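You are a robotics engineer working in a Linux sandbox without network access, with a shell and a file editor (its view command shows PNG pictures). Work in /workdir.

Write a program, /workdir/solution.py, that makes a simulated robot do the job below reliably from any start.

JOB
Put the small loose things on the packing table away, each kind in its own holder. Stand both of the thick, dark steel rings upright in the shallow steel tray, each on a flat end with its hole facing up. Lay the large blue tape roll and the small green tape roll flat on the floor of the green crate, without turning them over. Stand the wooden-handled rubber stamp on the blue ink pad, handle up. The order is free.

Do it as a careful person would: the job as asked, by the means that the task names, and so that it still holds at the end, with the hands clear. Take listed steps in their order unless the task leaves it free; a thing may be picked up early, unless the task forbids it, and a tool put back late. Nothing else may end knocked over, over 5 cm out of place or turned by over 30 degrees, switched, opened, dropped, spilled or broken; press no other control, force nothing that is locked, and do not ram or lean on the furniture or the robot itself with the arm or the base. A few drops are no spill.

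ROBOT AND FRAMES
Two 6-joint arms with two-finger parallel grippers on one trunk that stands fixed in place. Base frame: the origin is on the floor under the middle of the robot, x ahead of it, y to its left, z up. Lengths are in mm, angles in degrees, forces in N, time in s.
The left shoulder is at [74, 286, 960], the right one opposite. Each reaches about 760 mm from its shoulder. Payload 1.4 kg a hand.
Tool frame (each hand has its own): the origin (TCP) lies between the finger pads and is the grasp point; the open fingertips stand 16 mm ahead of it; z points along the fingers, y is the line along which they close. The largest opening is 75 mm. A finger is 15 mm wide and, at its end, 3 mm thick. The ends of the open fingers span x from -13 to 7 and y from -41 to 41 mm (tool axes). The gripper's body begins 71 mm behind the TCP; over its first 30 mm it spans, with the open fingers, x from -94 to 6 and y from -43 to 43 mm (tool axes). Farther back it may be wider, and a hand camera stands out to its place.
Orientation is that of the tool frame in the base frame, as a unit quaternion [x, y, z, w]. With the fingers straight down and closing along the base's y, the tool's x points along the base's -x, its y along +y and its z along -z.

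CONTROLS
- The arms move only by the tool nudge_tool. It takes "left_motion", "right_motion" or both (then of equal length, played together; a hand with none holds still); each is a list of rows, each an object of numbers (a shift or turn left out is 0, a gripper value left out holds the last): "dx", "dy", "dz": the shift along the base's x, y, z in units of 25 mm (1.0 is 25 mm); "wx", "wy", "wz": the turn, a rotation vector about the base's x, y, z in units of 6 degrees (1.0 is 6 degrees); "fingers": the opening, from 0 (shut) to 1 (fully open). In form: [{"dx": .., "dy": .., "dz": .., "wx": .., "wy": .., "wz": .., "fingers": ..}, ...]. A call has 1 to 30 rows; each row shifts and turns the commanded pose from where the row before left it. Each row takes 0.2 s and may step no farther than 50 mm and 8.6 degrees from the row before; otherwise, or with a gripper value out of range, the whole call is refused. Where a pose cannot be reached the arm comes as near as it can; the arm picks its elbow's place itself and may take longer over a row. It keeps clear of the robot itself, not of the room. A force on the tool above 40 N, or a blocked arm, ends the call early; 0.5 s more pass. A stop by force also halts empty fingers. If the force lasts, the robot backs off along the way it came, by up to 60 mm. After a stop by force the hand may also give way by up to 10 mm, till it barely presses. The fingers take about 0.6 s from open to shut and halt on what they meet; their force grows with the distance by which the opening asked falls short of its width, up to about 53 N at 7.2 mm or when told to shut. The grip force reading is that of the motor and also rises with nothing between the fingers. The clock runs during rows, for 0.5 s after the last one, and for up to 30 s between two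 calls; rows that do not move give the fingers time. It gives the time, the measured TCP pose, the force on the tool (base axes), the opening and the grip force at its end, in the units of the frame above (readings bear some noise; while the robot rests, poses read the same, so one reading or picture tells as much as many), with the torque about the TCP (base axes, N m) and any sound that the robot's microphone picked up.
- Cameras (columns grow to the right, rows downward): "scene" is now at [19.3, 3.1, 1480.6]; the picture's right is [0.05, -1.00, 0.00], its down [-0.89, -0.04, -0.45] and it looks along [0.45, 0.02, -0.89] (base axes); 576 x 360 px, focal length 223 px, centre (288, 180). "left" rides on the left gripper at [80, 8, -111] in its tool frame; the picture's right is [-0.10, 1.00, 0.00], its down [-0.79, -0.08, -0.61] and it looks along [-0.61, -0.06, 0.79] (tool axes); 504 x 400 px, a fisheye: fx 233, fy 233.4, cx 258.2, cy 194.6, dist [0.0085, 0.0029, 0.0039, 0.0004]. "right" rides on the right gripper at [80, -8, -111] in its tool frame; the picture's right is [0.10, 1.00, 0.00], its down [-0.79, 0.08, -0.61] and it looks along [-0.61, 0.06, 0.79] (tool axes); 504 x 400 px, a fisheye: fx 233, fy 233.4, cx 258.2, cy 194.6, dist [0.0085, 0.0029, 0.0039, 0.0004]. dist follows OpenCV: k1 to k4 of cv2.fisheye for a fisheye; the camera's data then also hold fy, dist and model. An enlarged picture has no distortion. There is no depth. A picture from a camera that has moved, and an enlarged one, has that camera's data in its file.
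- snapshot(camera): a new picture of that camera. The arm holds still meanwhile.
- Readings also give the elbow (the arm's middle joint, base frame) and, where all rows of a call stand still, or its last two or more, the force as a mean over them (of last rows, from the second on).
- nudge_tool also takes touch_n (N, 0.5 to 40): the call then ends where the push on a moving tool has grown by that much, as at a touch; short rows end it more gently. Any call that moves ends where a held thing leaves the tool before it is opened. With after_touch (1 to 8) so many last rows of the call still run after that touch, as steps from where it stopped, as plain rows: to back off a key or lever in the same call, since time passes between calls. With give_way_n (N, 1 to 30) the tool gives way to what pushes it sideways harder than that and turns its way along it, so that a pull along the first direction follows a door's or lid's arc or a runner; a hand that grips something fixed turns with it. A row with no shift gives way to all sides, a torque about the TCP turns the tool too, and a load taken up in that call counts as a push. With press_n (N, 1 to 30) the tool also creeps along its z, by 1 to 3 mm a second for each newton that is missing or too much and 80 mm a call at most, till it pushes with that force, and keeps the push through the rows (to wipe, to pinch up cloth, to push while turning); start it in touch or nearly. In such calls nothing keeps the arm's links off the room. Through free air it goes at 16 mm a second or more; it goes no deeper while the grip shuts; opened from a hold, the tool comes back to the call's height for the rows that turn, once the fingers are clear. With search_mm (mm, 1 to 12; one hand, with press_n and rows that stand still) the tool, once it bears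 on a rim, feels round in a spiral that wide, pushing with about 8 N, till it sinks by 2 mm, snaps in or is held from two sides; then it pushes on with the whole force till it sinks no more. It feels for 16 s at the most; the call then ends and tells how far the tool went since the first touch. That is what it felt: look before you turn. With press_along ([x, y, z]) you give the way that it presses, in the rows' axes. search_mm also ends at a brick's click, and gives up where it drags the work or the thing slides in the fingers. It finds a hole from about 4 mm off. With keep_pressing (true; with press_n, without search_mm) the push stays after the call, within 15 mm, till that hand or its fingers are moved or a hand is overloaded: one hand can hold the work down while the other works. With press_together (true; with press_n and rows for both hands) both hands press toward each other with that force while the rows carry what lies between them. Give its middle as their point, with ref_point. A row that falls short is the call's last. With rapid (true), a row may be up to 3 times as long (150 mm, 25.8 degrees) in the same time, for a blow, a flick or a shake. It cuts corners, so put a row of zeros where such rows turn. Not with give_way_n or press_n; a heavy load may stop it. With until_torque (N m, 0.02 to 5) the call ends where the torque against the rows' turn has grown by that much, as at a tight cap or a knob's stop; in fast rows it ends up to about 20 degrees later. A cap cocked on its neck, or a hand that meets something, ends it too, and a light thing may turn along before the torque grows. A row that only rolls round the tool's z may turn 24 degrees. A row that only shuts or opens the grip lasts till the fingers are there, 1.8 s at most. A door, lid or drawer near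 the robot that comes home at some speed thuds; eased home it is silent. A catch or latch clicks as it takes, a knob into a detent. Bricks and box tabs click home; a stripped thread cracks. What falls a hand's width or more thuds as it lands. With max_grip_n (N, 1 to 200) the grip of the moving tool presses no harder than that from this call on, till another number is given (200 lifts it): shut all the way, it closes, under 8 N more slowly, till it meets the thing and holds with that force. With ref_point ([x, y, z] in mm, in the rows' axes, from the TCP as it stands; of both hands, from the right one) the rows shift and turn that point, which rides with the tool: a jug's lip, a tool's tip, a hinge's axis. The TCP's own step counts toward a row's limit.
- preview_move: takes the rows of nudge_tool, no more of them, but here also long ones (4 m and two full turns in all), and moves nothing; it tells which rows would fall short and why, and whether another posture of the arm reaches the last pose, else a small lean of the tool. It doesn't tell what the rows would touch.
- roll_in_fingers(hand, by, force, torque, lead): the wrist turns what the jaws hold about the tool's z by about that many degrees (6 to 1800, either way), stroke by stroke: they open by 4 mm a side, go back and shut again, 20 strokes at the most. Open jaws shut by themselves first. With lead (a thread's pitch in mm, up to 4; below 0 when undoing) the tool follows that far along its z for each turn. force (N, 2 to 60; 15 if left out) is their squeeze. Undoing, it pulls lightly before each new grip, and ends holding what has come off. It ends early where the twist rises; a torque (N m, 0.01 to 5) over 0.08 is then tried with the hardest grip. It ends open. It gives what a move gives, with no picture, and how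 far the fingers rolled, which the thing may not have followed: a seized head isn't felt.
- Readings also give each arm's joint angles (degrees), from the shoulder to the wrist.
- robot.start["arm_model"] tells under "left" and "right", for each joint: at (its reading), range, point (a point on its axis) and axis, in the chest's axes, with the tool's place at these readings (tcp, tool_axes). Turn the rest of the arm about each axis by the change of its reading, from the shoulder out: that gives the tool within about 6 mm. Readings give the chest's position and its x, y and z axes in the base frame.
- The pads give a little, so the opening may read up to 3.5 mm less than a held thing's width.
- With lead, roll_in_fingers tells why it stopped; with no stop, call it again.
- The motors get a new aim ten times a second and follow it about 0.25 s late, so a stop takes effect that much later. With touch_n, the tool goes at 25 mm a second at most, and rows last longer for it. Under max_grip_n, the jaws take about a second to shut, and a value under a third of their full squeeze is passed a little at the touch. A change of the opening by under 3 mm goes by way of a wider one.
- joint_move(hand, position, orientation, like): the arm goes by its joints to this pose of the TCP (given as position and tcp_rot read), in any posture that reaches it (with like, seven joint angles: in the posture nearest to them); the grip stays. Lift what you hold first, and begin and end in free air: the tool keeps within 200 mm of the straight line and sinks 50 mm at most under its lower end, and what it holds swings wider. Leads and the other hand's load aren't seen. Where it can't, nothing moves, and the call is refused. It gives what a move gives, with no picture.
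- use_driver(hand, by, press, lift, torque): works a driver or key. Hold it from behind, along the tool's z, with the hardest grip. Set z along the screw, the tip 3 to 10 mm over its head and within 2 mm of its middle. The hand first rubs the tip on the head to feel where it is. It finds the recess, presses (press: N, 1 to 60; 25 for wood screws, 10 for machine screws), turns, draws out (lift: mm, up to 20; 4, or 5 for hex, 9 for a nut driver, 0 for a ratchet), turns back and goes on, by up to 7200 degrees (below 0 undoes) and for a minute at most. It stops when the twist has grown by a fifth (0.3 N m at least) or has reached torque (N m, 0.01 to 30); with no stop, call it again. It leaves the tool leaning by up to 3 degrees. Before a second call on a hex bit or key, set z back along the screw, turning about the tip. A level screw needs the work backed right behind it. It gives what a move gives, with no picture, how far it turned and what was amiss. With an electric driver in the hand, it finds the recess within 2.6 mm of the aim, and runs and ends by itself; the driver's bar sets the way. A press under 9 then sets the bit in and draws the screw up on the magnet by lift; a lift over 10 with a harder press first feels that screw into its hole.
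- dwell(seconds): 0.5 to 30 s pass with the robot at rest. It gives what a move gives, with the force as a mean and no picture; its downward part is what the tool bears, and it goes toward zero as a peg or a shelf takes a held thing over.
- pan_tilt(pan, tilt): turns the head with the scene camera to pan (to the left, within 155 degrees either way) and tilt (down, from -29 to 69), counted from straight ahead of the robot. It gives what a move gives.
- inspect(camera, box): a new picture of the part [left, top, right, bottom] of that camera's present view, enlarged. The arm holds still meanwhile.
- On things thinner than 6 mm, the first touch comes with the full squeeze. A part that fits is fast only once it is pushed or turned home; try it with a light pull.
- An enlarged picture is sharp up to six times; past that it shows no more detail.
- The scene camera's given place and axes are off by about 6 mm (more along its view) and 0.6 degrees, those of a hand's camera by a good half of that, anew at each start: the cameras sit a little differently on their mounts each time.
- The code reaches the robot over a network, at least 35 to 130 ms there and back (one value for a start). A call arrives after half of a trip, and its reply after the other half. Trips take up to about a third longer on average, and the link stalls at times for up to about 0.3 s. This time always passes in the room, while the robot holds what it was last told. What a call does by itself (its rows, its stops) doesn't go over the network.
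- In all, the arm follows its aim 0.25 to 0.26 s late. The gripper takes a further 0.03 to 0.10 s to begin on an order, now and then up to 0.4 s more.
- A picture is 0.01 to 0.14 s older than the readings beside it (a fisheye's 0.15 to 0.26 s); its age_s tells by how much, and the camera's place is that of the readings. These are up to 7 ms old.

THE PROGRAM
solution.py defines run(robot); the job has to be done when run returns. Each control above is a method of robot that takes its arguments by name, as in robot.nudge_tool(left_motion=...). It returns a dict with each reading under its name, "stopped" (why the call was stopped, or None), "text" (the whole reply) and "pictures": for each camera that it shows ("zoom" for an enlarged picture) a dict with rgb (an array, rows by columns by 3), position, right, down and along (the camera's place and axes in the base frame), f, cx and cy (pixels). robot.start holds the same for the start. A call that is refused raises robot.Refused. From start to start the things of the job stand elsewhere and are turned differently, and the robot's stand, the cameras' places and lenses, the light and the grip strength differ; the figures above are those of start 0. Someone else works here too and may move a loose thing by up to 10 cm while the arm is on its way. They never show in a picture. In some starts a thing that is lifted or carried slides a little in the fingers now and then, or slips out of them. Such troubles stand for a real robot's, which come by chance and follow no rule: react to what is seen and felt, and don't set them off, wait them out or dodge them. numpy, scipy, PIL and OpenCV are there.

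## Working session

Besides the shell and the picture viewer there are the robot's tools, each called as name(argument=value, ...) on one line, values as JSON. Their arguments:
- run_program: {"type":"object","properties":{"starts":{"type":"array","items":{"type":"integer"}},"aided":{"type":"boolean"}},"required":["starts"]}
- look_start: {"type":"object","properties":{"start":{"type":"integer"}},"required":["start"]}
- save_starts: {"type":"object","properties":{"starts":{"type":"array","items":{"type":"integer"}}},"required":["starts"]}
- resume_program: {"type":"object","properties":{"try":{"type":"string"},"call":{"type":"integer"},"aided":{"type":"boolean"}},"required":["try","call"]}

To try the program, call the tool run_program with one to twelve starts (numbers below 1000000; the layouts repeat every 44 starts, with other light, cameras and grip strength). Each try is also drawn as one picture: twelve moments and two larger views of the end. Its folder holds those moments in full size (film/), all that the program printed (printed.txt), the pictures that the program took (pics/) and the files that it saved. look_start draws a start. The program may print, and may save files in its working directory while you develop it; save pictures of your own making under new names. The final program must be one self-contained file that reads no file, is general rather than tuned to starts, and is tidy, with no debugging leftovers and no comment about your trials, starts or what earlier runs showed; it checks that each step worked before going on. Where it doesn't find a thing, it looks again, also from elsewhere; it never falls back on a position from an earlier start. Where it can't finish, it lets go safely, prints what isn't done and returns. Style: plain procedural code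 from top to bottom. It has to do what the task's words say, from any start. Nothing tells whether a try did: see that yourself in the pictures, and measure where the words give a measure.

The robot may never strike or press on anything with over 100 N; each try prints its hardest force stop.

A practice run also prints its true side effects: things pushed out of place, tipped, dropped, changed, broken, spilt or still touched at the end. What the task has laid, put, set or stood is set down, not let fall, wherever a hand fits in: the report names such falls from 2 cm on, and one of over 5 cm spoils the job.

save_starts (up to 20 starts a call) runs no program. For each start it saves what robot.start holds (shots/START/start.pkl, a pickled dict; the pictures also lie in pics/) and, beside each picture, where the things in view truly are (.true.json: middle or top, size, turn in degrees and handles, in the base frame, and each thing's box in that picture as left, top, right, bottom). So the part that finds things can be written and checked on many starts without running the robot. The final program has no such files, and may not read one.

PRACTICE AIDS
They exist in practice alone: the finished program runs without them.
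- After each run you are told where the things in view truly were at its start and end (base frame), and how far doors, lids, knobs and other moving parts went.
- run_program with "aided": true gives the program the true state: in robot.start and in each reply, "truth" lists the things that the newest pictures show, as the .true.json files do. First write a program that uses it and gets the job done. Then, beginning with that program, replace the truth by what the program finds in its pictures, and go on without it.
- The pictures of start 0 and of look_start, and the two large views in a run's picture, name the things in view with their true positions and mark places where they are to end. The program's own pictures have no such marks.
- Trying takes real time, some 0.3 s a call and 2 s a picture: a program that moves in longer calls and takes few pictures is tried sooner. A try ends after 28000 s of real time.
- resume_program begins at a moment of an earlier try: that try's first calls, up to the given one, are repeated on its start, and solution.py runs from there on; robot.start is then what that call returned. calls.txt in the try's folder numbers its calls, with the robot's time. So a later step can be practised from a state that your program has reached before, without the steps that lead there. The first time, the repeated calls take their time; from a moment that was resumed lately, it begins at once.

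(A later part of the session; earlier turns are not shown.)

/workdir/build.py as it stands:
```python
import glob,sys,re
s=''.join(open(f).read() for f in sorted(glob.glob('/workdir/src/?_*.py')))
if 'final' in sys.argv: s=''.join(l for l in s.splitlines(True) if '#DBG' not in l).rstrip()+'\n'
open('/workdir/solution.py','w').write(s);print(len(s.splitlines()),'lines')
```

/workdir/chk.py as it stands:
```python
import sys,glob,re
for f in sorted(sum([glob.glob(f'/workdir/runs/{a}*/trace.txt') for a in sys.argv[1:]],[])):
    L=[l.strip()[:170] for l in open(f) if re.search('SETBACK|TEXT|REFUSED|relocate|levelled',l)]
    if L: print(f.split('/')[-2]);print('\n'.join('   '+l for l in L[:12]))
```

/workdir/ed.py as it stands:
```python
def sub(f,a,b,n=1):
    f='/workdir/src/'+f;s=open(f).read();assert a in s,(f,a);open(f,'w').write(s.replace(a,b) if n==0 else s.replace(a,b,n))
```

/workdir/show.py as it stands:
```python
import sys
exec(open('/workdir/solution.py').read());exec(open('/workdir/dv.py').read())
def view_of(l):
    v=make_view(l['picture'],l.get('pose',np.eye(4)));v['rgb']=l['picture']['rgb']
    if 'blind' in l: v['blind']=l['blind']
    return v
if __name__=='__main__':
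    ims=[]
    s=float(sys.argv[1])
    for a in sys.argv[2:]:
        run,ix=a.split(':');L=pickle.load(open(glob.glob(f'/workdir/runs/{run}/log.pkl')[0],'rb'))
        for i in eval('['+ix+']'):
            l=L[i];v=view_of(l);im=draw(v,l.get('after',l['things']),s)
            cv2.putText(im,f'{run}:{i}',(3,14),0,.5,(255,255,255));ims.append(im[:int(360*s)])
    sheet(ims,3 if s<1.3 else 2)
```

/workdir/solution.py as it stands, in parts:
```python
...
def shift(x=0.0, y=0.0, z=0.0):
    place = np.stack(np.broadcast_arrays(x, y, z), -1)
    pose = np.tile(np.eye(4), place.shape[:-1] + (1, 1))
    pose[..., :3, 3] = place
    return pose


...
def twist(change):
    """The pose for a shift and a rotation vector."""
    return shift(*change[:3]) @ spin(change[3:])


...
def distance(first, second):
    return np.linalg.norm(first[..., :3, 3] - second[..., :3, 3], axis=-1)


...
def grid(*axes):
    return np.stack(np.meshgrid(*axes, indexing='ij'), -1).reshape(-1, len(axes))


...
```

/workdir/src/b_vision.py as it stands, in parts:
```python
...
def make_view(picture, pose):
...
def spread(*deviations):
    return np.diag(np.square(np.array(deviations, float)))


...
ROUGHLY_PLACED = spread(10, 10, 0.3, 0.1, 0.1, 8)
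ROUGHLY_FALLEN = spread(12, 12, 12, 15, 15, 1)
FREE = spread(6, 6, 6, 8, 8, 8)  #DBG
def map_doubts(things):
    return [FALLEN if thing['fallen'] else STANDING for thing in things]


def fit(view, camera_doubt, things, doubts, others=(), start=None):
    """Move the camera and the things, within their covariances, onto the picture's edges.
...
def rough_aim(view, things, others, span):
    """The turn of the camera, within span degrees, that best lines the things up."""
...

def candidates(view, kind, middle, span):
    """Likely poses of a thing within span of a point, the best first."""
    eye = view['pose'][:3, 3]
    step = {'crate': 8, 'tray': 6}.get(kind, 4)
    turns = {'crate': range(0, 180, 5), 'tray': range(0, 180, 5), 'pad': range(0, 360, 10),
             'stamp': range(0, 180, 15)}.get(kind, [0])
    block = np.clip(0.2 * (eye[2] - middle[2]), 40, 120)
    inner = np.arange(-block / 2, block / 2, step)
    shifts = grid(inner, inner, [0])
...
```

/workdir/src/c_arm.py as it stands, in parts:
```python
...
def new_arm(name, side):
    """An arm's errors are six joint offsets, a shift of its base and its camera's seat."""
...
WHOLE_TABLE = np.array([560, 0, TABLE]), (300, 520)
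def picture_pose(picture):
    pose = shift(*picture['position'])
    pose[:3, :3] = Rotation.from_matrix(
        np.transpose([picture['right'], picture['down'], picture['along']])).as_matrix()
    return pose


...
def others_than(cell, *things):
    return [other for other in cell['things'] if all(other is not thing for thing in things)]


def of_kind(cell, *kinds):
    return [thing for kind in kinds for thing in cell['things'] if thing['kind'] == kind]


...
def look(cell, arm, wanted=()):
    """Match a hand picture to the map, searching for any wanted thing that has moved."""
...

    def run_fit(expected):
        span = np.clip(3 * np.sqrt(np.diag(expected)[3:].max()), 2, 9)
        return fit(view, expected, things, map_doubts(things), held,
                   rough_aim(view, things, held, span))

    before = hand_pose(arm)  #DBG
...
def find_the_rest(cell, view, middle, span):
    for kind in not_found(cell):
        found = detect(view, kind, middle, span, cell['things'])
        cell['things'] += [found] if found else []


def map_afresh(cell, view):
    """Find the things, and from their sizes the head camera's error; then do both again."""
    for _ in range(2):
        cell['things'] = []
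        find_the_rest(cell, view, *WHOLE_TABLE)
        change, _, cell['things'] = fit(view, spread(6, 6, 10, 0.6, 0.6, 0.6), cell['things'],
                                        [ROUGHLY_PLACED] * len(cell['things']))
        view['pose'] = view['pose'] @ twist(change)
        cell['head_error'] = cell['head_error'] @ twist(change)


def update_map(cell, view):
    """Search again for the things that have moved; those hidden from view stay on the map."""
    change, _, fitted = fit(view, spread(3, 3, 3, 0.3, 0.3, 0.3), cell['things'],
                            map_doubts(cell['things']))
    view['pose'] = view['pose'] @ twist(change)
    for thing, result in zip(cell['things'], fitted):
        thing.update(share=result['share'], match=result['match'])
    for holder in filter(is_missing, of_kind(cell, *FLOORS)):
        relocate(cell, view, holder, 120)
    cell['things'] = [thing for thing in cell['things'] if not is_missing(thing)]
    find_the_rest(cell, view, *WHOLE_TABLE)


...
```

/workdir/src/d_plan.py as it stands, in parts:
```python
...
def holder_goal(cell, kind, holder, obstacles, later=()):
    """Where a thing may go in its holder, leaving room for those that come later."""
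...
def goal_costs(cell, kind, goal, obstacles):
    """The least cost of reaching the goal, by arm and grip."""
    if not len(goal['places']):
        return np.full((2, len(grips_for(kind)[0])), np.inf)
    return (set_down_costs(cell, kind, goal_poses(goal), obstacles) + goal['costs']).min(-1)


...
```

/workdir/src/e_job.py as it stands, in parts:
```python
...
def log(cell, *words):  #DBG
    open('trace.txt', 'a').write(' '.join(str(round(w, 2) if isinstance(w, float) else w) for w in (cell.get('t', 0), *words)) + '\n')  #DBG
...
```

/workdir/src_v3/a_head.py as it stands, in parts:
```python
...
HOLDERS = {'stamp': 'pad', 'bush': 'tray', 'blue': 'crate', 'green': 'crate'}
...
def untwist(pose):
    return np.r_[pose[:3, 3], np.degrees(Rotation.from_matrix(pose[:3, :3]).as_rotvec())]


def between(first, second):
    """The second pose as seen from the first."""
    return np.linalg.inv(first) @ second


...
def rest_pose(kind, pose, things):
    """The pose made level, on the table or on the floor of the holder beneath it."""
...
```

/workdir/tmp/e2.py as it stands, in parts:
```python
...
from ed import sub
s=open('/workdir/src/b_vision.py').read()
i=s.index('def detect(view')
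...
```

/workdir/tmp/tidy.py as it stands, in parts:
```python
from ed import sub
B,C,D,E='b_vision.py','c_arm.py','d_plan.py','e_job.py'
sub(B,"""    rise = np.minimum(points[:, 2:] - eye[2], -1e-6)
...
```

```bash
cd /workdir && python3 chk.py 028 | cut -c1-200; awk '$1>55 && $1<190' runs/028_start766906/trace.txt | cut -c1-250 | head -60; head -4 runs/028_start766906/trace.txt | cut -c1-300
```

```text
028_start128734
   206.2 relocate blue [309.5 -57.8 750. ] 0.93 0.0 (array([ 315.8, -121. ,  750.2]), np.float64(0.81))
   206.2 SETBACK the blue tape roll has been moved
028_start162502
   238.3 levelled 5.06 5.62
   265.3 relocate green [340.9  62.1 750. ] 0.78 0.04 (array([341.6, 123.9, 750. ]), np.float64(0.9))
   265.3 SETBACK the green tape roll has been moved
028_start392848
   325.7 TEXT 18 ['heard: thud', 'stopped in row 9 (left hand): the held thing left the tool; the commanded pose is now the measured one'] [  33.1   60.    37.3   73.5   99.
   325.7 SETBACK stopped in row 9 (left hand): the held thing left the tool; the commanded pose is now the measured one
028_start488231
   174.6 relocate blue [353.5 -83.2 750. ] 0.89 0.04 (array([ 377.6, -174. ,  750.1]), np.float64(1.0))
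   174.6 SETBACK the blue tape roll has been moved
028_start543780
   172.0 TEXT 19 ['stopped in row 1 (left hand): the held thing left the tool; the commanded pose is now the measured one'] [ 34.3  14.2 139.8 -20.7  91.3   3.5] [ 21.4  49.
   172.0 SETBACK stopped in row 1 (left hand): the held thing left the tool; the commanded pose is now the measured one
028_start709404
   258.0 levelled 5.28 9.08
   265.9 levelled 5.36 9.8
028_start720142
   164.6 relocate blue [362.8  -5.  750. ] 0.88 0.03 None
   164.6 SETBACK the blue tape roll is not to be seen
028_start766906
   90.8 relocate bush [ 531.5 -358.3  750. ] 1.0 0.11 (array([ 494.4, -356.6,  750. ]), np.float64(0.93))
   90.8 SETBACK the steel ring has been moved
   106.6 relocate bush [ 400.7 -105.   750. ] 1.0 0.07 (array([ 390.1, -102.3,  749.9]), np.float64(0.98))
   151.3 relocate bush [ 531.4 -358.3  750. ] 1.0 0.04 (array([ 504.5, -360.2,  750.1]), np.float64(0.96))
   151.3 SETBACK the steel ring has been moved
   160.7 SETBACK no place for the steel ring is in reach
   162.9 SETBACK no place for the steel ring is in reach
   164.4 SETBACK no place for the steel ring is in reach
   386.0 SETBACK no place for the steel ring is in reach
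   387.4 SETBACK no place for the steel ring is in reach
   388.8 SETBACK no place for the steel ring is in reach
   390.2 SETBACK no place for the steel ring is in reach
55.1 down [ 0.5 -1.2  0.1  0.2  0.   0.1] [-0.1  1.7  3.2]
55.1 look 3 left [453.1 355.  809.3] corr [-1.8  0.6 -0.7 -0.1 -0.2  0.1] cr0.6/0.9 pa0.6/1.0 st1.0/0.6
55.1 error [ 1.7 -0.   1.2]
56.9 width 29.8
59.3 place [  0. -36.  14.] 0.08 0.0
63.1 look 4 left [680.  240.  885.2] corr [-5.6 11.   0.6 -0.3 -0.2 -0.1] cr0.8/1.0 pa0.6/0.7
63.1 hold 29.8 0.73 0.82 [ 0.2 -0.3 -1.  -0.5 -0.6  0.3] lean 0.7 [(np.float64(0.62), np.float64(0.73))]
68.5 look 5 left [676.9 228.1 852.9] corr [ 0.5 -0.1 -0.1  0.   0.3  0.1] cr0.6/1.0 pa0.7/0.7
68.5 hold 29.8 0.73 0.84 [-0.1 -0.2 -0.1 -0.2  0.1  0. ] lean 1.2 [(np.float64(0.67), np.float64(0.73))]
74.2 pressed [1.4 0.5 2.6] [-0.5 -0.8  0.6] (array([ 5.5, 54.1, 67.8, 18.4, 89.3,  6. ]), np.float64(54.903299026468915), np.float64(53.841845247478275))
77.0 eased stamp [-1.5  0.2 -0.9] [ 1.  -0.1  1.4] [-3.7  0.8 -0.7] [0.5 0.4 0.2]
79.8 look 6 left [670.7 228.1 888.8] corr [ 0.8 -1.1  0.5  0.   0.  -0. ] cr0.7/1.0 pa0.6/0.7 st1.0/1.0
79.8 set stamp [2.  1.3 0. ] 1.0 0.98
79.8 CARRY bush tray 14.76
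79.8 GRASP bush right [ 525.3 -357.3  769.4] (array([ -6.6,  38.7, 108.8,  -2.5,  91.9,   2.7]), np.float64(167.61394925681856), np.float64(46.16438702655908))
90.8 relocate bush [ 531.5 -358.3  750. ] 1.0 0.11 (array([ 494.4, -356.6,  750. ]), np.float64(0.93))
90.8 look 7 right [ 513.  -361.   849.2] corr [ 8.  -9.2 -5.6  2.   0.7  0.3] cr0.6/0.8 tr0.8/0.6 bu1.0/0.9
90.8 SETBACK the steel ring has been moved
100.3 survey 8 cr[756.1 -57.7]1.0/1.0 pa[707.9 243.5]0.8/0.9 tr[ 721.  -336.2]1.0/0.7 bl[422.4  -2.5]1.0/1.0 gr[434.8 153.6]1.0/1.0 st[673.4 228.9]1.0/0.9 bu[ 400.7 -105. ]1.0/0.9 bu[ 531.4 -358.3]1.0/1.0
100.3 CARRY bush tray 17.37
100.3 GRASP bush right [ 395.9 -109.1  769.4] (array([ 27.8,  27.8, 129.5, -12.5,  81.1, -10.4]), np.float64(245.13612372972892), np.float64(25.493632295432718))
106.6 relocate bush [ 400.7 -105.   750. ] 1.0 0.07 (array([ 390.1, -102.3,  749.9]), np.float64(0.98))
106.6 look 9 right [ 417.7 -106.2  853.2] corr [-13.  -14.1  11.    0.2  -0.1  -0.4] cr0.6/0.7 pa0.4/0.9 tr0.4/0.7 bl1.0/1.0 gr1.0/0.4 st1.0/0.6 bu1.0/1.0
110.1 look 10 right [ 387.5 -106.7  806.7] corr [-0.5 -0.7 -0.2  0.   0.2 -0.3] cr0.5/0.8 pa0.5/0.7 tr0.5/0.6 bl0.7/1.0 gr0.3/0.3 st0.7/0.3 bu1.0/1.0
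114.5 down [ 0.8  0.2 -2.2  0.1 -0.   0.1] [0.8 0.1 2.3]
114.5 look 11 right [ 382.2 -108.   770.6] corr [ 1.2 -0.4 -0.6  0.   0.2  0.2] cr0.4/0.8 pa0.4/0.9 tr0.4/0.6 bl0.4/1.0 st0.6/0.1 bu1.0/1.0
114.5 error [-1.9 -2.2  1.2]
117.5 width 47.4
119.8 place [-46.5   0.    3. ] 16.14 15.4
126.5 look 12 right [ 665.7 -344.5  817.2] corr [-4.4  7.9  2.7  0.1  0.2 -0.4] cr0.5/1.0 tr0.6/0.5
126.5 hold 47.4 0.84 1.0 [-0.1 -0.2  0.  -0.2  0.4  0.1] lean 2.9 [(np.float64(0.64), np.float64(0.49))]
132.7 unsettled [-3.1 -0.1 -2.  -0.  -0.5 -0.2]
135.1 look 13 right [ 670.9 -355.4  805.6] corr [-0.9  0.8 -0.5  0.1 -0.  -0.2] cr0.5/0.7 tr0.6/0.5
135.1 hold 47.4 0.84 1.0 [ 0.   0.1 -0.  -0.   0.   0.1] lean 0.3 [(np.float64(0.62), np.float64(0.48))]
140.9 pressed [3.1 0.4 3. ] [-1.1  0.4  1. ] (array([ -6.9,  68.2,  49.7,  28.6,  74.6, -18.9]), np.float64(26.78941730539134), np.float64(35.725428804469516))
144.3 eased bush [0.5 1.  0.2] [-0.5 -1.  -0.2] [-3.7  0.7 -0.6] [-0.1  0.6  0. ]
147.1 look 14 right [ 667.1 -356.7  844.7] corr [ 0.6  0.2 -1.5 -0.2 -0.1  0.2] cr0.5/0.9 tr0.9/0.5 bu1.0/0.8
147.1 set bush [3.1 1.4 0. ] 1.0 0.82
147.1 CARRY bush tray 11.04
147.1 GRASP bush right [ 524.5 -357.   768.1] (array([ -6.4,  36.6, 121.2, -24.2,  90. ,   3.6]), np.float64(214.09730930608072), np.float64(33.75969916241091))
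151.3 relocate bush [ 531.4 -358.3  750. ] 1.0 0.04 (array([ 504.5, -360.2,  750.1]), np.float64(0.96))
151.3 look 15 right [ 528.7 -357.6  854.6] corr [-2.1 -1.5  0.7 -0.1 -0.4  0.6] cr0.7/0.6 tr0.9/0.5 bu0.9/1.0 bu0.9/1.0
151.3 SETBACK the steel ring has been moved
160.7 survey 16 cr[753.4 -60.4]1.0/1.0 pa[708.7 242.6]0.8/0.9 tr[ 721.  -339.6]1.0/0.7 bl[413.7   0.9]1.0/1.0 gr[434.8 153.6]1.0/1.0 st[675.4 228.2]1.0/0.8 bu[ 528.  -359.4]1.0/1.0 bu[ 702.2 -349.6]1.0/0.8
160.7 SETBACK no place for the steel ring is in reach
162.9 survey 17 cr[753.4 -60.4]1.0/1.0 pa[708.7 242.6]0.8/0.9 tr[ 721.  -339.6]1.0/0.7 bl[413.7   0.9]1.0/1.0 gr[434.8 153.6]1.0/1.0 st[675.4 228.2]1.0/0.8 bu[ 528.  -359.4]1.0/1.0 bu[ 702.2 -349.6]1.0/0.8
162.9 SETBACK no place for the steel ring is in reach
164.4 survey 18 cr[753.4 -60.4]1.0/1.0 pa[708.7 242.6]0.8/0.9 tr[ 721.  -339.6]1.0/0.7 bl[413.7   0.9]1.0/1.0 gr[434.8 153.6]1.0/1.0 st[675.4 228.2]1.0/0.8 bu[ 528.  -359.4]1.0/1.0 bu[ 702.2 -349.6]1.0/0.8
164.4 SETBACK no place for the steel ring is in reach
165.8 survey 19 cr[753.4 -60.4]1.0/1.0 pa[708.7 242.6]0.8/0.9 tr[ 721.  -339.6]1.0/0.7 bl[413.7   0.9]1.0/1.0 gr[434.8 153.6]1.0/1.0 st[675.4 228.2]1.0/0.8 bu[ 528.  -359.4]1.0/1.0 bu[ 702.2 -349.6]1.0/0.8
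165.8 station in place inf
165.8 station [-179.9    5.7] 10.54
165.8 CARRY blue None 14.78
165.8 GRASP blue right [375.4  28.4 770.5] (array([48.3, 45.1, 90.8, 28.3, 88.4, -1.4]), np.float64(113.37019119938844), np.float64(59.72391535384331))
184.0 look 20 right [376.2  25.2 850.6] corr [ 2.3 -4.4  2.8  0.7  0.3  0.1] cr0.6/0.9 bl1.0/1.0 gr0.6/0.8
186.8 look 21 right [379.6  28.4 803.1] corr [-0.2  0.3  0.3  0.1 -0.1  0. ] cr0.5/1.0 bl0.9/1.0 gr0.5/0.8
5.6 seat right [ 1.4 -3.2  3.   0.1  0.  -0. ] 1.0
16.1 seat left [ 2.1  0.9  6.6 -0.   0.1  0. ] 1.0
21.9 survey 0 cr[754.8 -52.6]1.0/1.0 pa[710.2 243.4]1.0/0.9 tr[ 719.3 -340.4]1.0/0.8 bl[422.4  -2.5]1.0/1.0 gr[434.8 153.6]1.0/1.0 st[455.  353.8]1.0/0.9 bu[ 531.5 -358.3]1.0/1.0 bu[ 400.7 -105. ]1.0/0.9
21.9 CARRY stamp pad 1.34
```

```bash
cd /workdir && cat > tmp/u.py <<'EOF'
import sys
exec(open('/workdir/show.py').read().split("if __name__")[0])
L=pickle.load(open('runs/028_start766906/log.pkl','rb'))
l=L[0];v=make_view(l['picture'],picture_pose(l['picture']))
print('head err',untwist(between(v['pose'],l['pose'])))
cell={'things':[]};find_the_rest(cell,v,*WHOLE_TABLE);print([(t['kind'],t['pose'][:2,3],round(t['match'],2)) for t in cell['things']])
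for i,l in enumerate(L[:26]):
    if l['arm']: print(i,l['arm']['name'],l['arm']['errors'])
EOF
OMP_NUM_THREADS=1 python3 tmp/u.py; OMP_NUM_THREADS=1 python3 show.py 1 028_start766906:1,7,9,12,14,15
```

```text
head err [-0.3 -7.2  5.5 -0.6  0.  -0. ]
[('crate', array([758. , -53.3]), np.float64(0.81)), ('pad', array([715.7, 245.6]), np.float64(0.93)), ('tray', array([ 724.7, -343.8]), np.float64(0.73)), ('blue', array([423.3,  -2.1]), np.float64(1.0)), ('green', array([436.1, 155.1]), np.float64(1.0)), ('stamp', array([456.5, 356.7]), np.float64(0.86)), ('bush', array([ 533.3, -360.5]), np.float64(0.96)), ('bush', array([ 401. , -105.3]), np.float64(0.93))]
1 left [-0.  -0.  -0.  -0.  -0.  -0.  -0.  -0.  -0.   2.1  0.9  6.6 -0.   0.1  0. ]
2 left [ 2.5  2.1 -2.3 -0.1  2.7 -3.1 10.1 -2.5  0.4  2.1  0.9  6.7  0.   0.1  0.1]
3 left [ 2.6  1.9 -2.2 -0.1  2.8 -3.1 10.2 -3.1  1.   2.   0.9  6.7  0.   0.1  0.1]
4 left [ 2.5  1.6 -1.9 -0.1  2.9 -3.2 11.9 -2.7  1.5  2.   1.   6.7  0.   0.1  0.1]
5 left [ 0.9  0.7 -1.  -0.4  2.1 -4.4 17.2 -8.7  1.   2.1  1.   6.7  0.   0.1  0.1]
6 left [ 0.9  0.5 -0.7 -0.1  2.1 -4.5 18.5 -8.6  0.6  2.1  1.   6.7  0.   0.1  0.1]
7 right [-0.  -0.  -0.  -0.  -0.  -0.  -0.  -0.  -0.   1.4 -3.2  3.   0.1  0.  -0. ]
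9 right [-0.5 -0.7  0.9  0.6  1.6 -0.1 -3.6  0.8  0.6  1.5 -3.1  2.9  0.1  0.  -0.1]
10 right [-3.9 -0.5  0.6  1.  -0.1 -3.4  8.  19.  -1.2  1.  -3.   2.7  0.1  0.1 -0. ]
11 right [-4.  -0.4  0.6  1.1 -0.1 -3.7  8.7 19.3 -0.1  1.  -3.   2.7  0.1  0.2 -0. ]
12 right [-4.1 -0.4  0.8  1.  -0.1 -3.6  9.2 19.3  0.7  1.  -3.   2.7  0.1  0.2 -0. ]
13 right [-2.9 -0.7  1.1  0.9  0.6 -3.1 11.3 18.   0.   0.9 -3.   2.7  0.1  0.2  0. ]
14 right [-2.8 -0.8  1.1  1.   0.8 -3.2 11.3 18.2  0.   0.9 -3.   2.7  0.1  0.2  0. ]
15 right [-2.9 -0.8  0.9  1.1  0.5 -3.1  9.9 18.2 -0.1  0.9 -3.   2.6  0.1  0.2  0. ]
20 right [-2.7 -0.6  0.4  1.1  0.6 -2.3  8.2 15.2 -1.2  0.8 -2.9  2.6  0.2  0.2  0.1]
21 right [-2.8 -0.5  0.8  0.9  1.3 -2.4  9.7 14.1 -1.8  0.7 -2.8  2.6  0.2  0.2  0.1]
22 right [-2.8 -0.5  0.7  0.8  1.4 -2.3  9.4 14.1 -2.   0.7 -2.8  2.6  0.2  0.2  0.1]
23 right [-2.8 -0.4  0.8  0.8  1.4 -2.3  9.3 14.  -2.1  0.7 -2.8  2.6  0.2  0.2  0.1]
24 right [-1.9 -0.  -0.1  0.8  1.2 -2.5 15.4 11.4 -1.   0.9 -2.8  2.3  0.2  0.2  0. ]
25 right [-2.  -0.1 -0.2  0.8  1.2 -2.5 15.8 10.7 -0.6  0.9 -2.7  2.3  0.2  0.2  0. ]
```

View /workdir/tmp/g.png

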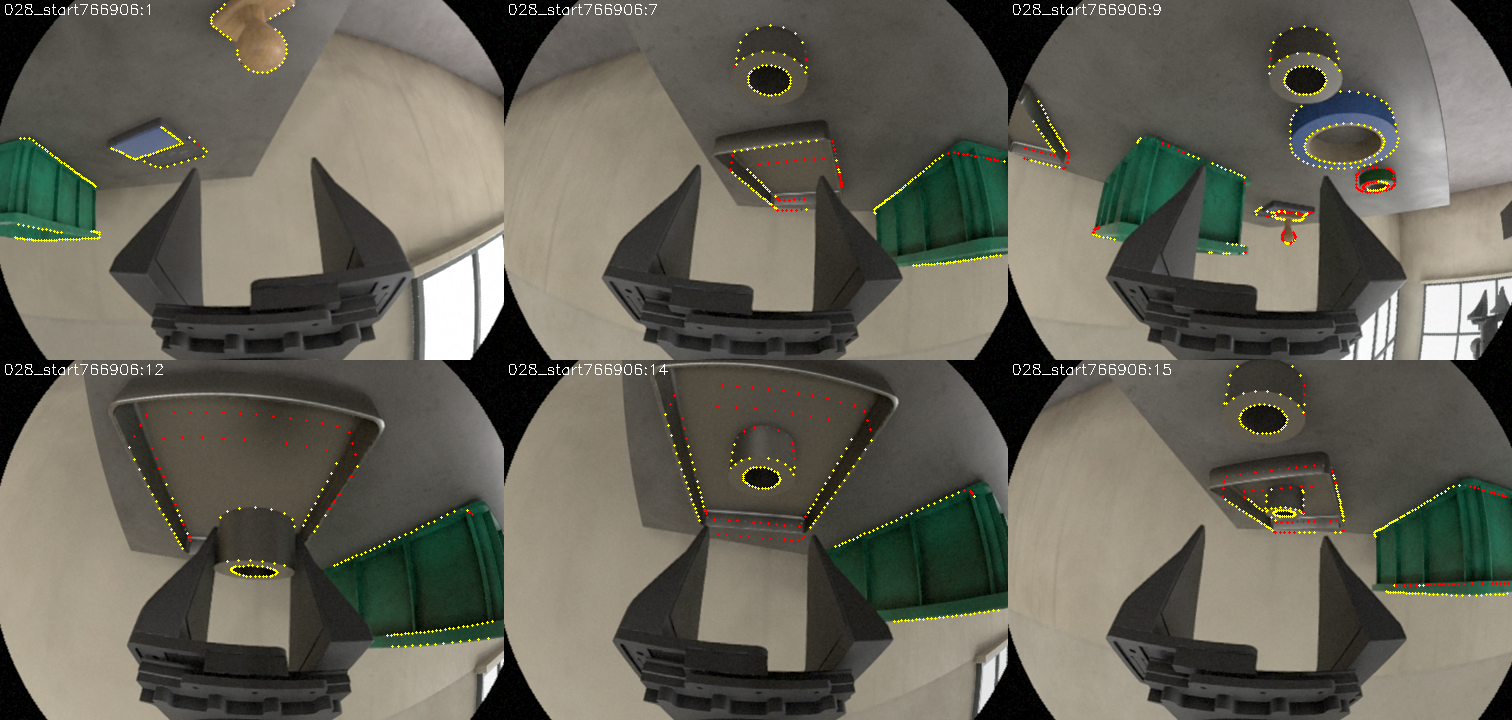

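```bash
cd /workdir && ls shots | tr '\n' ' '; ls shots/5 shots/5/pics; python3 -c "
import json;d=json.load(open(__import__('glob').glob('shots/5/pics/*scene*.true.json')[0]));print(json.dumps(d)[:900])"; ls runs/028_start766906/pics | head -12; cat runs/028_start766906/pics/*zoom*.json | head -c 900; ls *.py
```

```text
0 1 10 11 12 13 14 15 16 17 18 19 2 20 21 22 23 24 25 26 27 28 29 3 30 31 32 33 34 35 36 37 38 39 4 5 6 7 8 9 shots/5:
pics
start.pkl

shots/5/pics:
000_left.json
000_left.png
000_left.true.json
000_right.json
000_right.png
000_right.true.json
000_scene.json
000_scene.png
000_scene.true.json
{"time_s": 0.0, "things": [{"name": "steel bush", "centre": [351.0, -396.0, 765.0], "size": [48.0, 48.0, 30.0], "yaw": -43.0, "tilt": 0, "foot_top_z": [750.0, 780.0], "box": [430, 242, 451, 261]}, {"name": "steel tray", "top": [563.0, -312.0, 753.0], "size": [186.0, 116.0], "yaw": -15.0}, {"name": "steel bush", "centre": [356.0, -168.0, 765.0], "size": [48.0, 48.0, 30.0], "yaw": 123.0, "tilt": 0, "foot_top_z": [750.0, 780.0], "box": [355, 227, 373, 245]}, {"name": "masking tape", "centre": [390.0, -8.0, 762.0], "size": [112.0, 112.0, 25.0], "yaw": -67.0, "tilt": 0, "foot_top_z": [750.0, 775.0], "box": [297, 201, 332, 236]}, {"name": "insulating tape", "centre": [296.0, 144.0, 759.0], "size": [62.0, 62.0, 19.0], "yaw": 138.0, "tilt": 0, "foot_top_z": [750.0, 769.0], "box": [251, 226, 272, 248]}, {"name": "rubber stamp", "centre": [293.0, 370.0, 789.0], "size": [62.0, 32.0, 78.0], "yaw": -
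000_left.json
000_left.png
000_right.json
000_right.png
000_scene.json
000_scene.png
005_right.json
005_right.png
011_left.json
011_left.png
016_zoom.json
016_zoom.png
{"position": [29.5, 0.1, 1490.9], "right": [0.0017, -1.0, 0.0], "down": [-0.8188, -0.0014, -0.5741], "along": [0.5741, 0.001, -0.8188], "f": 428.6, "cx": 372.9, "cy": 180.0, "age_s": 0.03}{"position": [29.5, 0.1, 1490.9], "right": [0.0017, -1.0, 0.0], "down": [-0.8188, -0.0014, -0.5741], "along": [0.5741, 0.0009, -0.8188], "f": 428.6, "cx": 203.1, "cy": 180.0, "age_s": 0.043}{"position": [29.5, 0.1, 1490.9], "right": [0.0017, -1.0, 0.0], "down": [-0.8188, -0.0014, -0.5741], "along": [0.5741, 0.0009, -0.8188], "f": 428.6, "cx": 372.9, "cy": 180.0, "age_s": 0.036}{"position": [29.5, 0.1, 1490.9], "right": [0.0017, -1.0, 0.0], "down": [-0.8188, -0.0014, -0.5741], "along": [0.5741, 0.0009, -0.8188], "f": 428.6, "cx": 203.1, "cy": 180.0, "age_s": 0.036}{"position": [29.5, 0.1, 1490.9], "right": [0.0017, -1.0, 0.0], "down": [-0.8188, -0.0014, -0.5741], "along": [0.5741, 0.0009, -0.8188], "f": base.py
build.py
chk.py
dv.py
ed.py
inject.py
kin.py
lay.py
plan0.py
plan1.py
plan2.py
plot.py
rect.py
sheet.py
show.py
solution.py
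stats.py
t1.py
t10.py
t11.py
t12.py
t13.py
t2.py
t3.py
t4.py
t5.py
t6.py
t7.py
t8.py
t9.py
tab.py
view_grip.py
vis0.py
```

```bash
cd /workdir && cat > tmp/m1.py <<'EOF'
import sys,json,re
exec(open('/workdir/show.py').read().split("if __name__")[0])
from multiprocessing import Pool
NM={'steel bush':'bush','masking tape':'blue','insulating tape':'green','rubber stamp':'stamp'}
def truth(f):
    n=int(re.search(r'start(\d+)',f).group(1))%44
    d=json.load(open(f'shots/{n}/pics/000_scene.true.json'))['things']
    return [(NM[t['name']],np.array(t['centre'][:2])) for t in d if t['name'] in NM and 'centre' in t]
def offset(f,things):
    return np.mean([min((t['pose'][:2,3]-p for t in things if t['kind']==k),key=np.linalg.norm) for k,p in truth(f)],0)
def one(f):
    l=pickle.load(open(f,'rb'))[0];v=make_view(l['picture'],picture_pose(l['picture']))
    cell={'things':[]};find_the_rest(cell,v,*WHOLE_TABLE)
    return f,cell['things']
if __name__=='__main__':
    F=sorted(glob.glob('runs/01[89]*/log.pkl')+glob.glob('runs/02[0125-8]*/log.pkl'))
    with Pool(2) as p: R=p.map(one,F)
    pickle.dump(R,open('tmp/firsts.pkl','wb'))
EOF
cat > tmp/m2.py <<'EOF'
exec(open('tmp/m1.py').read().split("if __name__=='__main__':\n    F=")[0])
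R=pickle.load(open('tmp/firsts.pkl','rb'))
out={}
for f,things in R:
    l=pickle.load(open(f,'rb'))[0];v=make_view(l['picture'],picture_pose(l['picture']))
    if len(things)<8: continue
    out.setdefault('raw',[]).append(np.r_[offset(f,things),np.zeros(6)])
    out.setdefault('logged',[]).append(np.r_[offset(f,l['after']),np.zeros(6)])
    for name,cam,d in (('free',spread(6,6,10,.6,.6,.6),spread(80,80,.3,.1,.1,8)),('free3',spread(3.5,3.5,7,.6,.6,.6),spread(80,80,.3,.1,.1,8)),('free35',spread(3.5,3.5,7,.35,.35,.35),spread(80,80,.3,.1,.1,8))):
        ch,rem,th=fit(v,cam,things,[d]*len(things))
        out.setdefault(name,[]).append(np.r_[offset(f,th),ch])
    out.setdefault('rem',[]).append(np.r_[0,0,np.sqrt(np.diag(rem))])
np.set_printoptions(precision=2)
for k,v in out.items():
    v=np.array(v);print(k,len(v),'mean',v.mean(0),'sd',v.std(0),'max',abs(v[:,:2]).max(0))
print(np.sort(np.array(out['raw'])[:,0]).round())
print(np.sort(np.array(out['free3'])[:,0]).round())
EOF
OMP_NUM_THREADS=1 python3 tmp/m1.py; OMP_NUM_THREADS=1 python3 tmp/m2.py
```

```text
raw 96 mean [-0.52 -0.2   0.    0.    0.    0.    0.    0.  ] sd [6.97 6.12 0.   0.   0.   0.   0.   0.  ] max [27.43 13.96]
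logged 96 mean [-0.49 -0.21  0.    0.    0.    0.    0.    0.  ] sd [6.66 5.87 0.   0.   0.   0.   0.   0.  ] max [26.27 13.32]
free 96 mean [ 0.19 -0.27 -0.    0.24  0.81  0.05  0.01 -0.  ] sd [4.73 5.05 0.12 1.11 4.96 0.28 0.15 0.11] max [17.91 12.05]
free3 96 mean [ 0.08 -0.24 -0.    0.12  0.65  0.04  0.   -0.  ] sd [4.88 5.02 0.04 0.65 4.05 0.31 0.15 0.11] max [17.55 12.09]
free35 96 mean [-0.09 -0.29 -0.    0.08  0.46  0.03  0.01 -0.  ] sd [5.2  5.38 0.03 0.81 4.94 0.2  0.08 0.06] max [20.33 12.65]
rem 96 mean [0.   0.   3.47 3.33 4.   0.22 0.29 0.32] sd [0.   0.   0.   0.01 0.23 0.01 0.01 0.  ] max [0. 0.]
[-16. -15. -14. -12. -11. -10. -10.  -9.  -9.  -8.  -8.  -8.  -8.  -7.  -7.  -7.  -7.  -7.  -7.  -7.  -6.  -5.  -5.  -5.  -4.  -4.  -4.  -4.  -4.  -4.  -4.  -4.  -4.  -4.  -3.  -3.  -3.  -3.  -3.
  -2.  -2.  -2.  -2.  -1.  -1.  -1.  -1.  -1.  -1.  -1.  -0.  -0.  -0.  -0.   0.   0.   0.   0.   1.   1.   1.   1.   2.   2.   2.   2.   2.   2.   3.   3.   3.   3.   3.   3.   3.   4.   4.   4.
   4.   5.   6.   6.   6.   7.   7.   7.   7.   8.   9.   9.  11.  11.  11.  16.  19.  27.]
[-12. -11. -10. -10.  -8.  -8.  -8.  -7.  -6.  -6.  -6.  -5.  -5.  -5.  -5.  -4.  -4.  -3.  -3.  -3.  -3.  -3.  -3.  -3.  -2.  -2.  -2.  -2.  -2.  -2.  -2.  -2.  -2.  -2.  -2.  -1.  -1.  -1.  -1.
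  -1.  -1.  -1.  -1.  -1.  -1.  -0.  -0.  -0.  -0.  -0.   0.   0.   0.   0.   1.   1.   1.   1.   1.   1.   2.   2.   2.   2.   2.   2.   2.   2.   3.   3.   3.   3.   3.   3.   3.   4.   4.   4.
   4.   4.   4.   4.   4.   5.   5.   6.   6.   6.   7.   8.   8.   8.   8.  10.  12.  18.]
```

```bash
cd /workdir && cp solution.py tmp/sol_old.py && cat > tmp/e.py <<'EOF'
from ed import sub
s=open('src/c_arm.py').read()
a=s.index("def map_afresh(");b=s.index("def update_map(")
new='''def map_afresh(cell, view):
    """Find the things, and from their shapes the head camera's error; then do both again."""
    given, error = dict(view), np.zeros(6)
    for _ in range(2):
        cell['things'] = []
        find_the_rest(cell, view, *WHOLE_TABLE)
        error, _, cell['things'] = fit(given, spread(5, 5, 9, 0.6, 0.6, 0.6), cell['things'],
                                       [ANYWHERE] * len(cell['things']), start=error)
        view['pose'] = given['pose'] @ twist(error)
    cell['head_error'] = cell['head_error'] @ twist(error)


'''
open('src/c_arm.py','w').write(s[:a]+new+s[b:])
sub('b_vision.py','''ROUGHLY_FALLEN =''','''ANYWHERE = spread(80, 80, 0.3, 0.1, 0.1, 8)
ROUGHLY_FALLEN =''')
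sub('c_arm.py','''    def run_fit(expected):
        span = np.clip(3 * np.sqrt(np.diag(expected)[3:].max()), 2, 9)
        return fit(view, expected, things, map_doubts(things), held,
                   rough_aim(view, things, held, span))
''','''    def run_fit(expected):
        return fit_to_map(view, expected, things, held)
''')
open('src/b_vision.py').read()
sub('b_vision.py','''def candidates(view''','''def agreement(things):
    return sum(thing['share'] * thing['match'] for thing in things)


def fit_to_map(view, doubt, things, others):
    """Fit the camera to the map; where its place is in doubt, from several first guesses."""
    span = np.clip(3 * np.sqrt(np.diag(doubt)[3:].max()), 2, 9)
    offsets = grid(*[(0, -STEP, STEP)] * 2, [0]) if np.trace(doubt[:3, :3]) > LIMIT ** 2 else np.zeros((1, 3))
    best = None
    for offset in offsets @ view['pose'][:3, :3]:
        aim = rough_aim(dict(view, pose=view['pose'] @ shift(*offset)), things, others, span)
        result = fit(view, doubt, things, map_doubts(things), others, aim + np.r_[offset, 0, 0, 0])
        if best is None or agreement(result[2]) > agreement(best[2]) + 0.1:
            best = result
    return best
STEP, LIMIT = 20, 12


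def candidates(view''')
EOF
PYTHONPATH=. python3 tmp/e.py && python3 build.py; cat > tmp/m3.py <<'EOF'
import sys,glob,copy
exec(open(sys.argv[1]).read())
from multiprocessing import Pool
def log(*a): pass
def record(*a): pass
def overlay(*a): pass
class R:
    def __init__(s,p): s.p=p
    def snapshot(s,camera): return {'pictures':{camera:s.p}}
def one(a):
    n,f=a
    L=pickle.load(open(f,'rb'));seen=set();out=[]
    for i,l in enumerate(L):
        if l['arm'] and l['arm']['name'] not in seen:
            seen.add(l['arm']['name'])
            for k,r in enumerate((0,20,35)):
                ang=np.random.RandomState(n*100+i*3+k).uniform(0,6.283);M=shift(r*np.cos(ang),r*np.sin(ang))
                arm=copy.deepcopy(l['arm']);things=[dict(t,pose=M@t['pose'],fallen=False) for t in l['things']]
                cell={'robot':R(l['picture']),'things':things,'arms':[arm],'log':[]}
                t0=time.time();v=look(cell,arm)
                out.append((f.split('/')[1],i,r,distance(v['pose'],M@l['pose']),time.time()-t0))
    return out
F=sorted(glob.glob('runs/02[5-8]*/log.pkl'));F=[f for f in F if '766906' not in f]
with Pool(2) as p: O=sum(p.map(one,list(enumerate(F))),[])
for r in (0,20,35):
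    d=np.array([o[3] for o in O if o[2]==r]);print(r,len(d),'bad',(d>6).sum(),np.sort(d)[-8:].round(),'t',np.mean([o[4] for o in O]).round(2))
print([o[:4] for o in O if o[2]==0 and o[3]>4])
EOF
export OMP_NUM_THREADS=1; python3 tmp/m3.py tmp/sol_old.py; python3 tmp/m3.py solution.py
```

```text
1639 lines
0 94 bad 0 [0. 0. 0. 0. 0. 0. 0. 3.] t 0.15
20 94 bad 11 [11. 13. 15. 15. 15. 18. 19. 32.] t 0.15
35 94 bad 32 [24. 29. 32. 39. 40. 40. 46. 49.] t 0.15
[]
0 94 bad 0 [0. 0. 0. 0. 0. 0. 0. 1.] t 0.94
20 94 bad 3 [ 3.  3.  4.  4.  5.  8. 10. 15.] t 0.94
35 94 bad 7 [ 6.  6.  7.  7.  9. 12. 12. 20.] t 0.94
[]
```

```bash
cd /workdir && export OMP_NUM_THREADS=1; sed -i 's/^print(\[o\[:4\].*/print([(o[0],o[1],o[2],round(float(o[3]))) for o in O if o[3]>6.5])/' tmp/m3.py; python3 tmp/m3.py solution.py | tail -1; sed 's/(0, -STEP, STEP)/(0, -16, 16, -32, 32)/' solution.py > tmp/s2.py; python3 tmp/m3.py tmp/s2.py; sed 's/agreement(best\[2\]) + 0.1/agreement(best[2]) + 0.03/' solution.py > tmp/s3.py; python3 tmp/m3.py tmp/s3.py
```

```text
[('026_start215402', 1, 35, 7), ('026_start243590', 1, 20, 8), ('026_start243590', 1, 35, 12), ('026_start813467', 7, 35, 20), ('027_start654136', 1, 20, 10), ('027_start654136', 1, 35, 9), ('027_start704024', 1, 20, 15), ('027_start704024', 1, 35, 12), ('028_start743009', 1, 35, 7)]
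0 94 bad 1 [ 0.  0.  0.  0.  0.  0.  1. 11.] t 2.92
20 94 bad 3 [ 3.  3.  4.  4.  5.  8.  8. 10.] t 2.92
35 94 bad 7 [ 6.  6.  7.  7.  9. 12. 12. 13.] t 2.92
[('026_start215402', 1, 35, 7), ('026_start243590', 1, 20, 8), ('026_start243590', 1, 35, 12), ('026_start813467', 7, 35, 13), ('027_start654136', 1, 0, 11), ('027_start654136', 1, 20, 10), ('027_start654136', 1, 35, 9), ('027_start704024', 1, 20, 8), ('027_start704024', 1, 35, 12), ('028_start743009', 1, 35, 7)]
Still running in the background as job /tmp/bash_jobs.1000/02e86c58b800 (pid 8583).
```

```bash
cd /workdir && cat > tmp/e.py <<'EOF'
from ed import sub
sub('b_vision.py','''    offsets = grid(*[(0, -STEP, STEP)] * 2, [0]) if np.trace(doubt[:3, :3]) > LIMIT ** 2 else np.zeros((1, 3))
    best = None
    for offset in offsets @ view['pose'][:3, :3]:
''','''    steps = (0, -20, 20) if np.trace(doubt[:3, :3]) > 12 ** 2 else (0,)
    best = None
    for offset in grid(steps, steps, [0]) @ view['pose'][:3, :3]:
''')
sub('b_vision.py','''STEP, LIMIT = 20, 12
''','')
EOF
sleep 200; cat /tmp/bash_jobs.1000/02e86c58b800/stdout | tail -4; PYTHONPATH=. python3 tmp/e.py && python3 build.py; cat > tmp/m4.py <<'EOF'
import sys,glob,copy,json,re
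exec(open('tmp/m1.py').read().split("if __name__=='__main__':\n    F=")[0])
def log(*a): pass
def one(a):
    n,f=a
    l=pickle.load(open(f,'rb'))[0];off=offset(f,l['after']);out=[]
    for dx in (0,10,20):
        things=[dict(t,pose=shift(dx-off[0],-off[1])@rest_pose(t['kind'],t['pose'],[]),fallen=False) for t in l['after']]
        cell={'things':things,'arms':[new_arm('left',1),new_arm('right',-1)]}
        r=[]
        for kind in ('stamp','bush'):
            T=of_kind(cell,kind);h,=of_kind(cell,HOLDERS[kind]);ob=others_than(cell,T[0])
            g=holder_goal(cell,kind,h,ob,T[1:]);r.append(round(float(goal_costs(cell,kind,g,ob).min())))
        out.append(r)
    return n,out,[t['pose'][:2,3].round().tolist() for t in of_kind(cell,'pad','tray')]
F={int(re.search(r'start(\d+)',f).group(1))%44:f for f in sorted(glob.glob('runs/01[5-9]*/log.pkl')+glob.glob('runs/02[0125-8]*/log.pkl'))}
with Pool(2) as p:
    for r in p.map(one,sorted(F.items())):
        if max(r[1][2])>10: print(r)
print(len(F))
EOF
OMP_NUM_THREADS=1 python3 tmp/m4.py
```

```text
0 94 bad 0 [0. 0. 0. 0. 0. 1. 1. 3.] t 1.03
20 94 bad 4 [ 3.  3.  4.  4.  7.  8. 10. 15.] t 1.03
35 94 bad 6 [ 6.  6.  6.  7.  7.  9. 12. 12.] t 1.03
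[('026_start215402', 1, 35, 7), ('026_start243590', 1, 20, 8), ('026_start243590', 1, 35, 12), ('027_start654136', 1, 20, 10), ('027_start654136', 1, 35, 9), ('027_start704024', 1, 20, 15), ('027_start704024', 1, 35, 12), ('028_start162502', 7, 20, 7), ('028_start743009', 1, 35, 7)]
1638 lines
(4, [[3, 5], [6, 6], [11, 8]], [[780.0, 216.0], [716.0, -374.0]])
(14, [[2, 8], [2, 9], [3, 14]], [[805.0, 228.0], [727.0, -377.0]])
(20, [[2, 8], [5, 10], [10, 13]], [[778.0, 236.0], [740.0, -373.0]])
(30, [[1, 8], [1, 10], [1, 11]], [[704.0, 252.0], [713.0, -332.0]])
(33, [[1, 7], [1, 9], [1, 11]], [[722.0, 248.0], [738.0, -294.0]])
40
```

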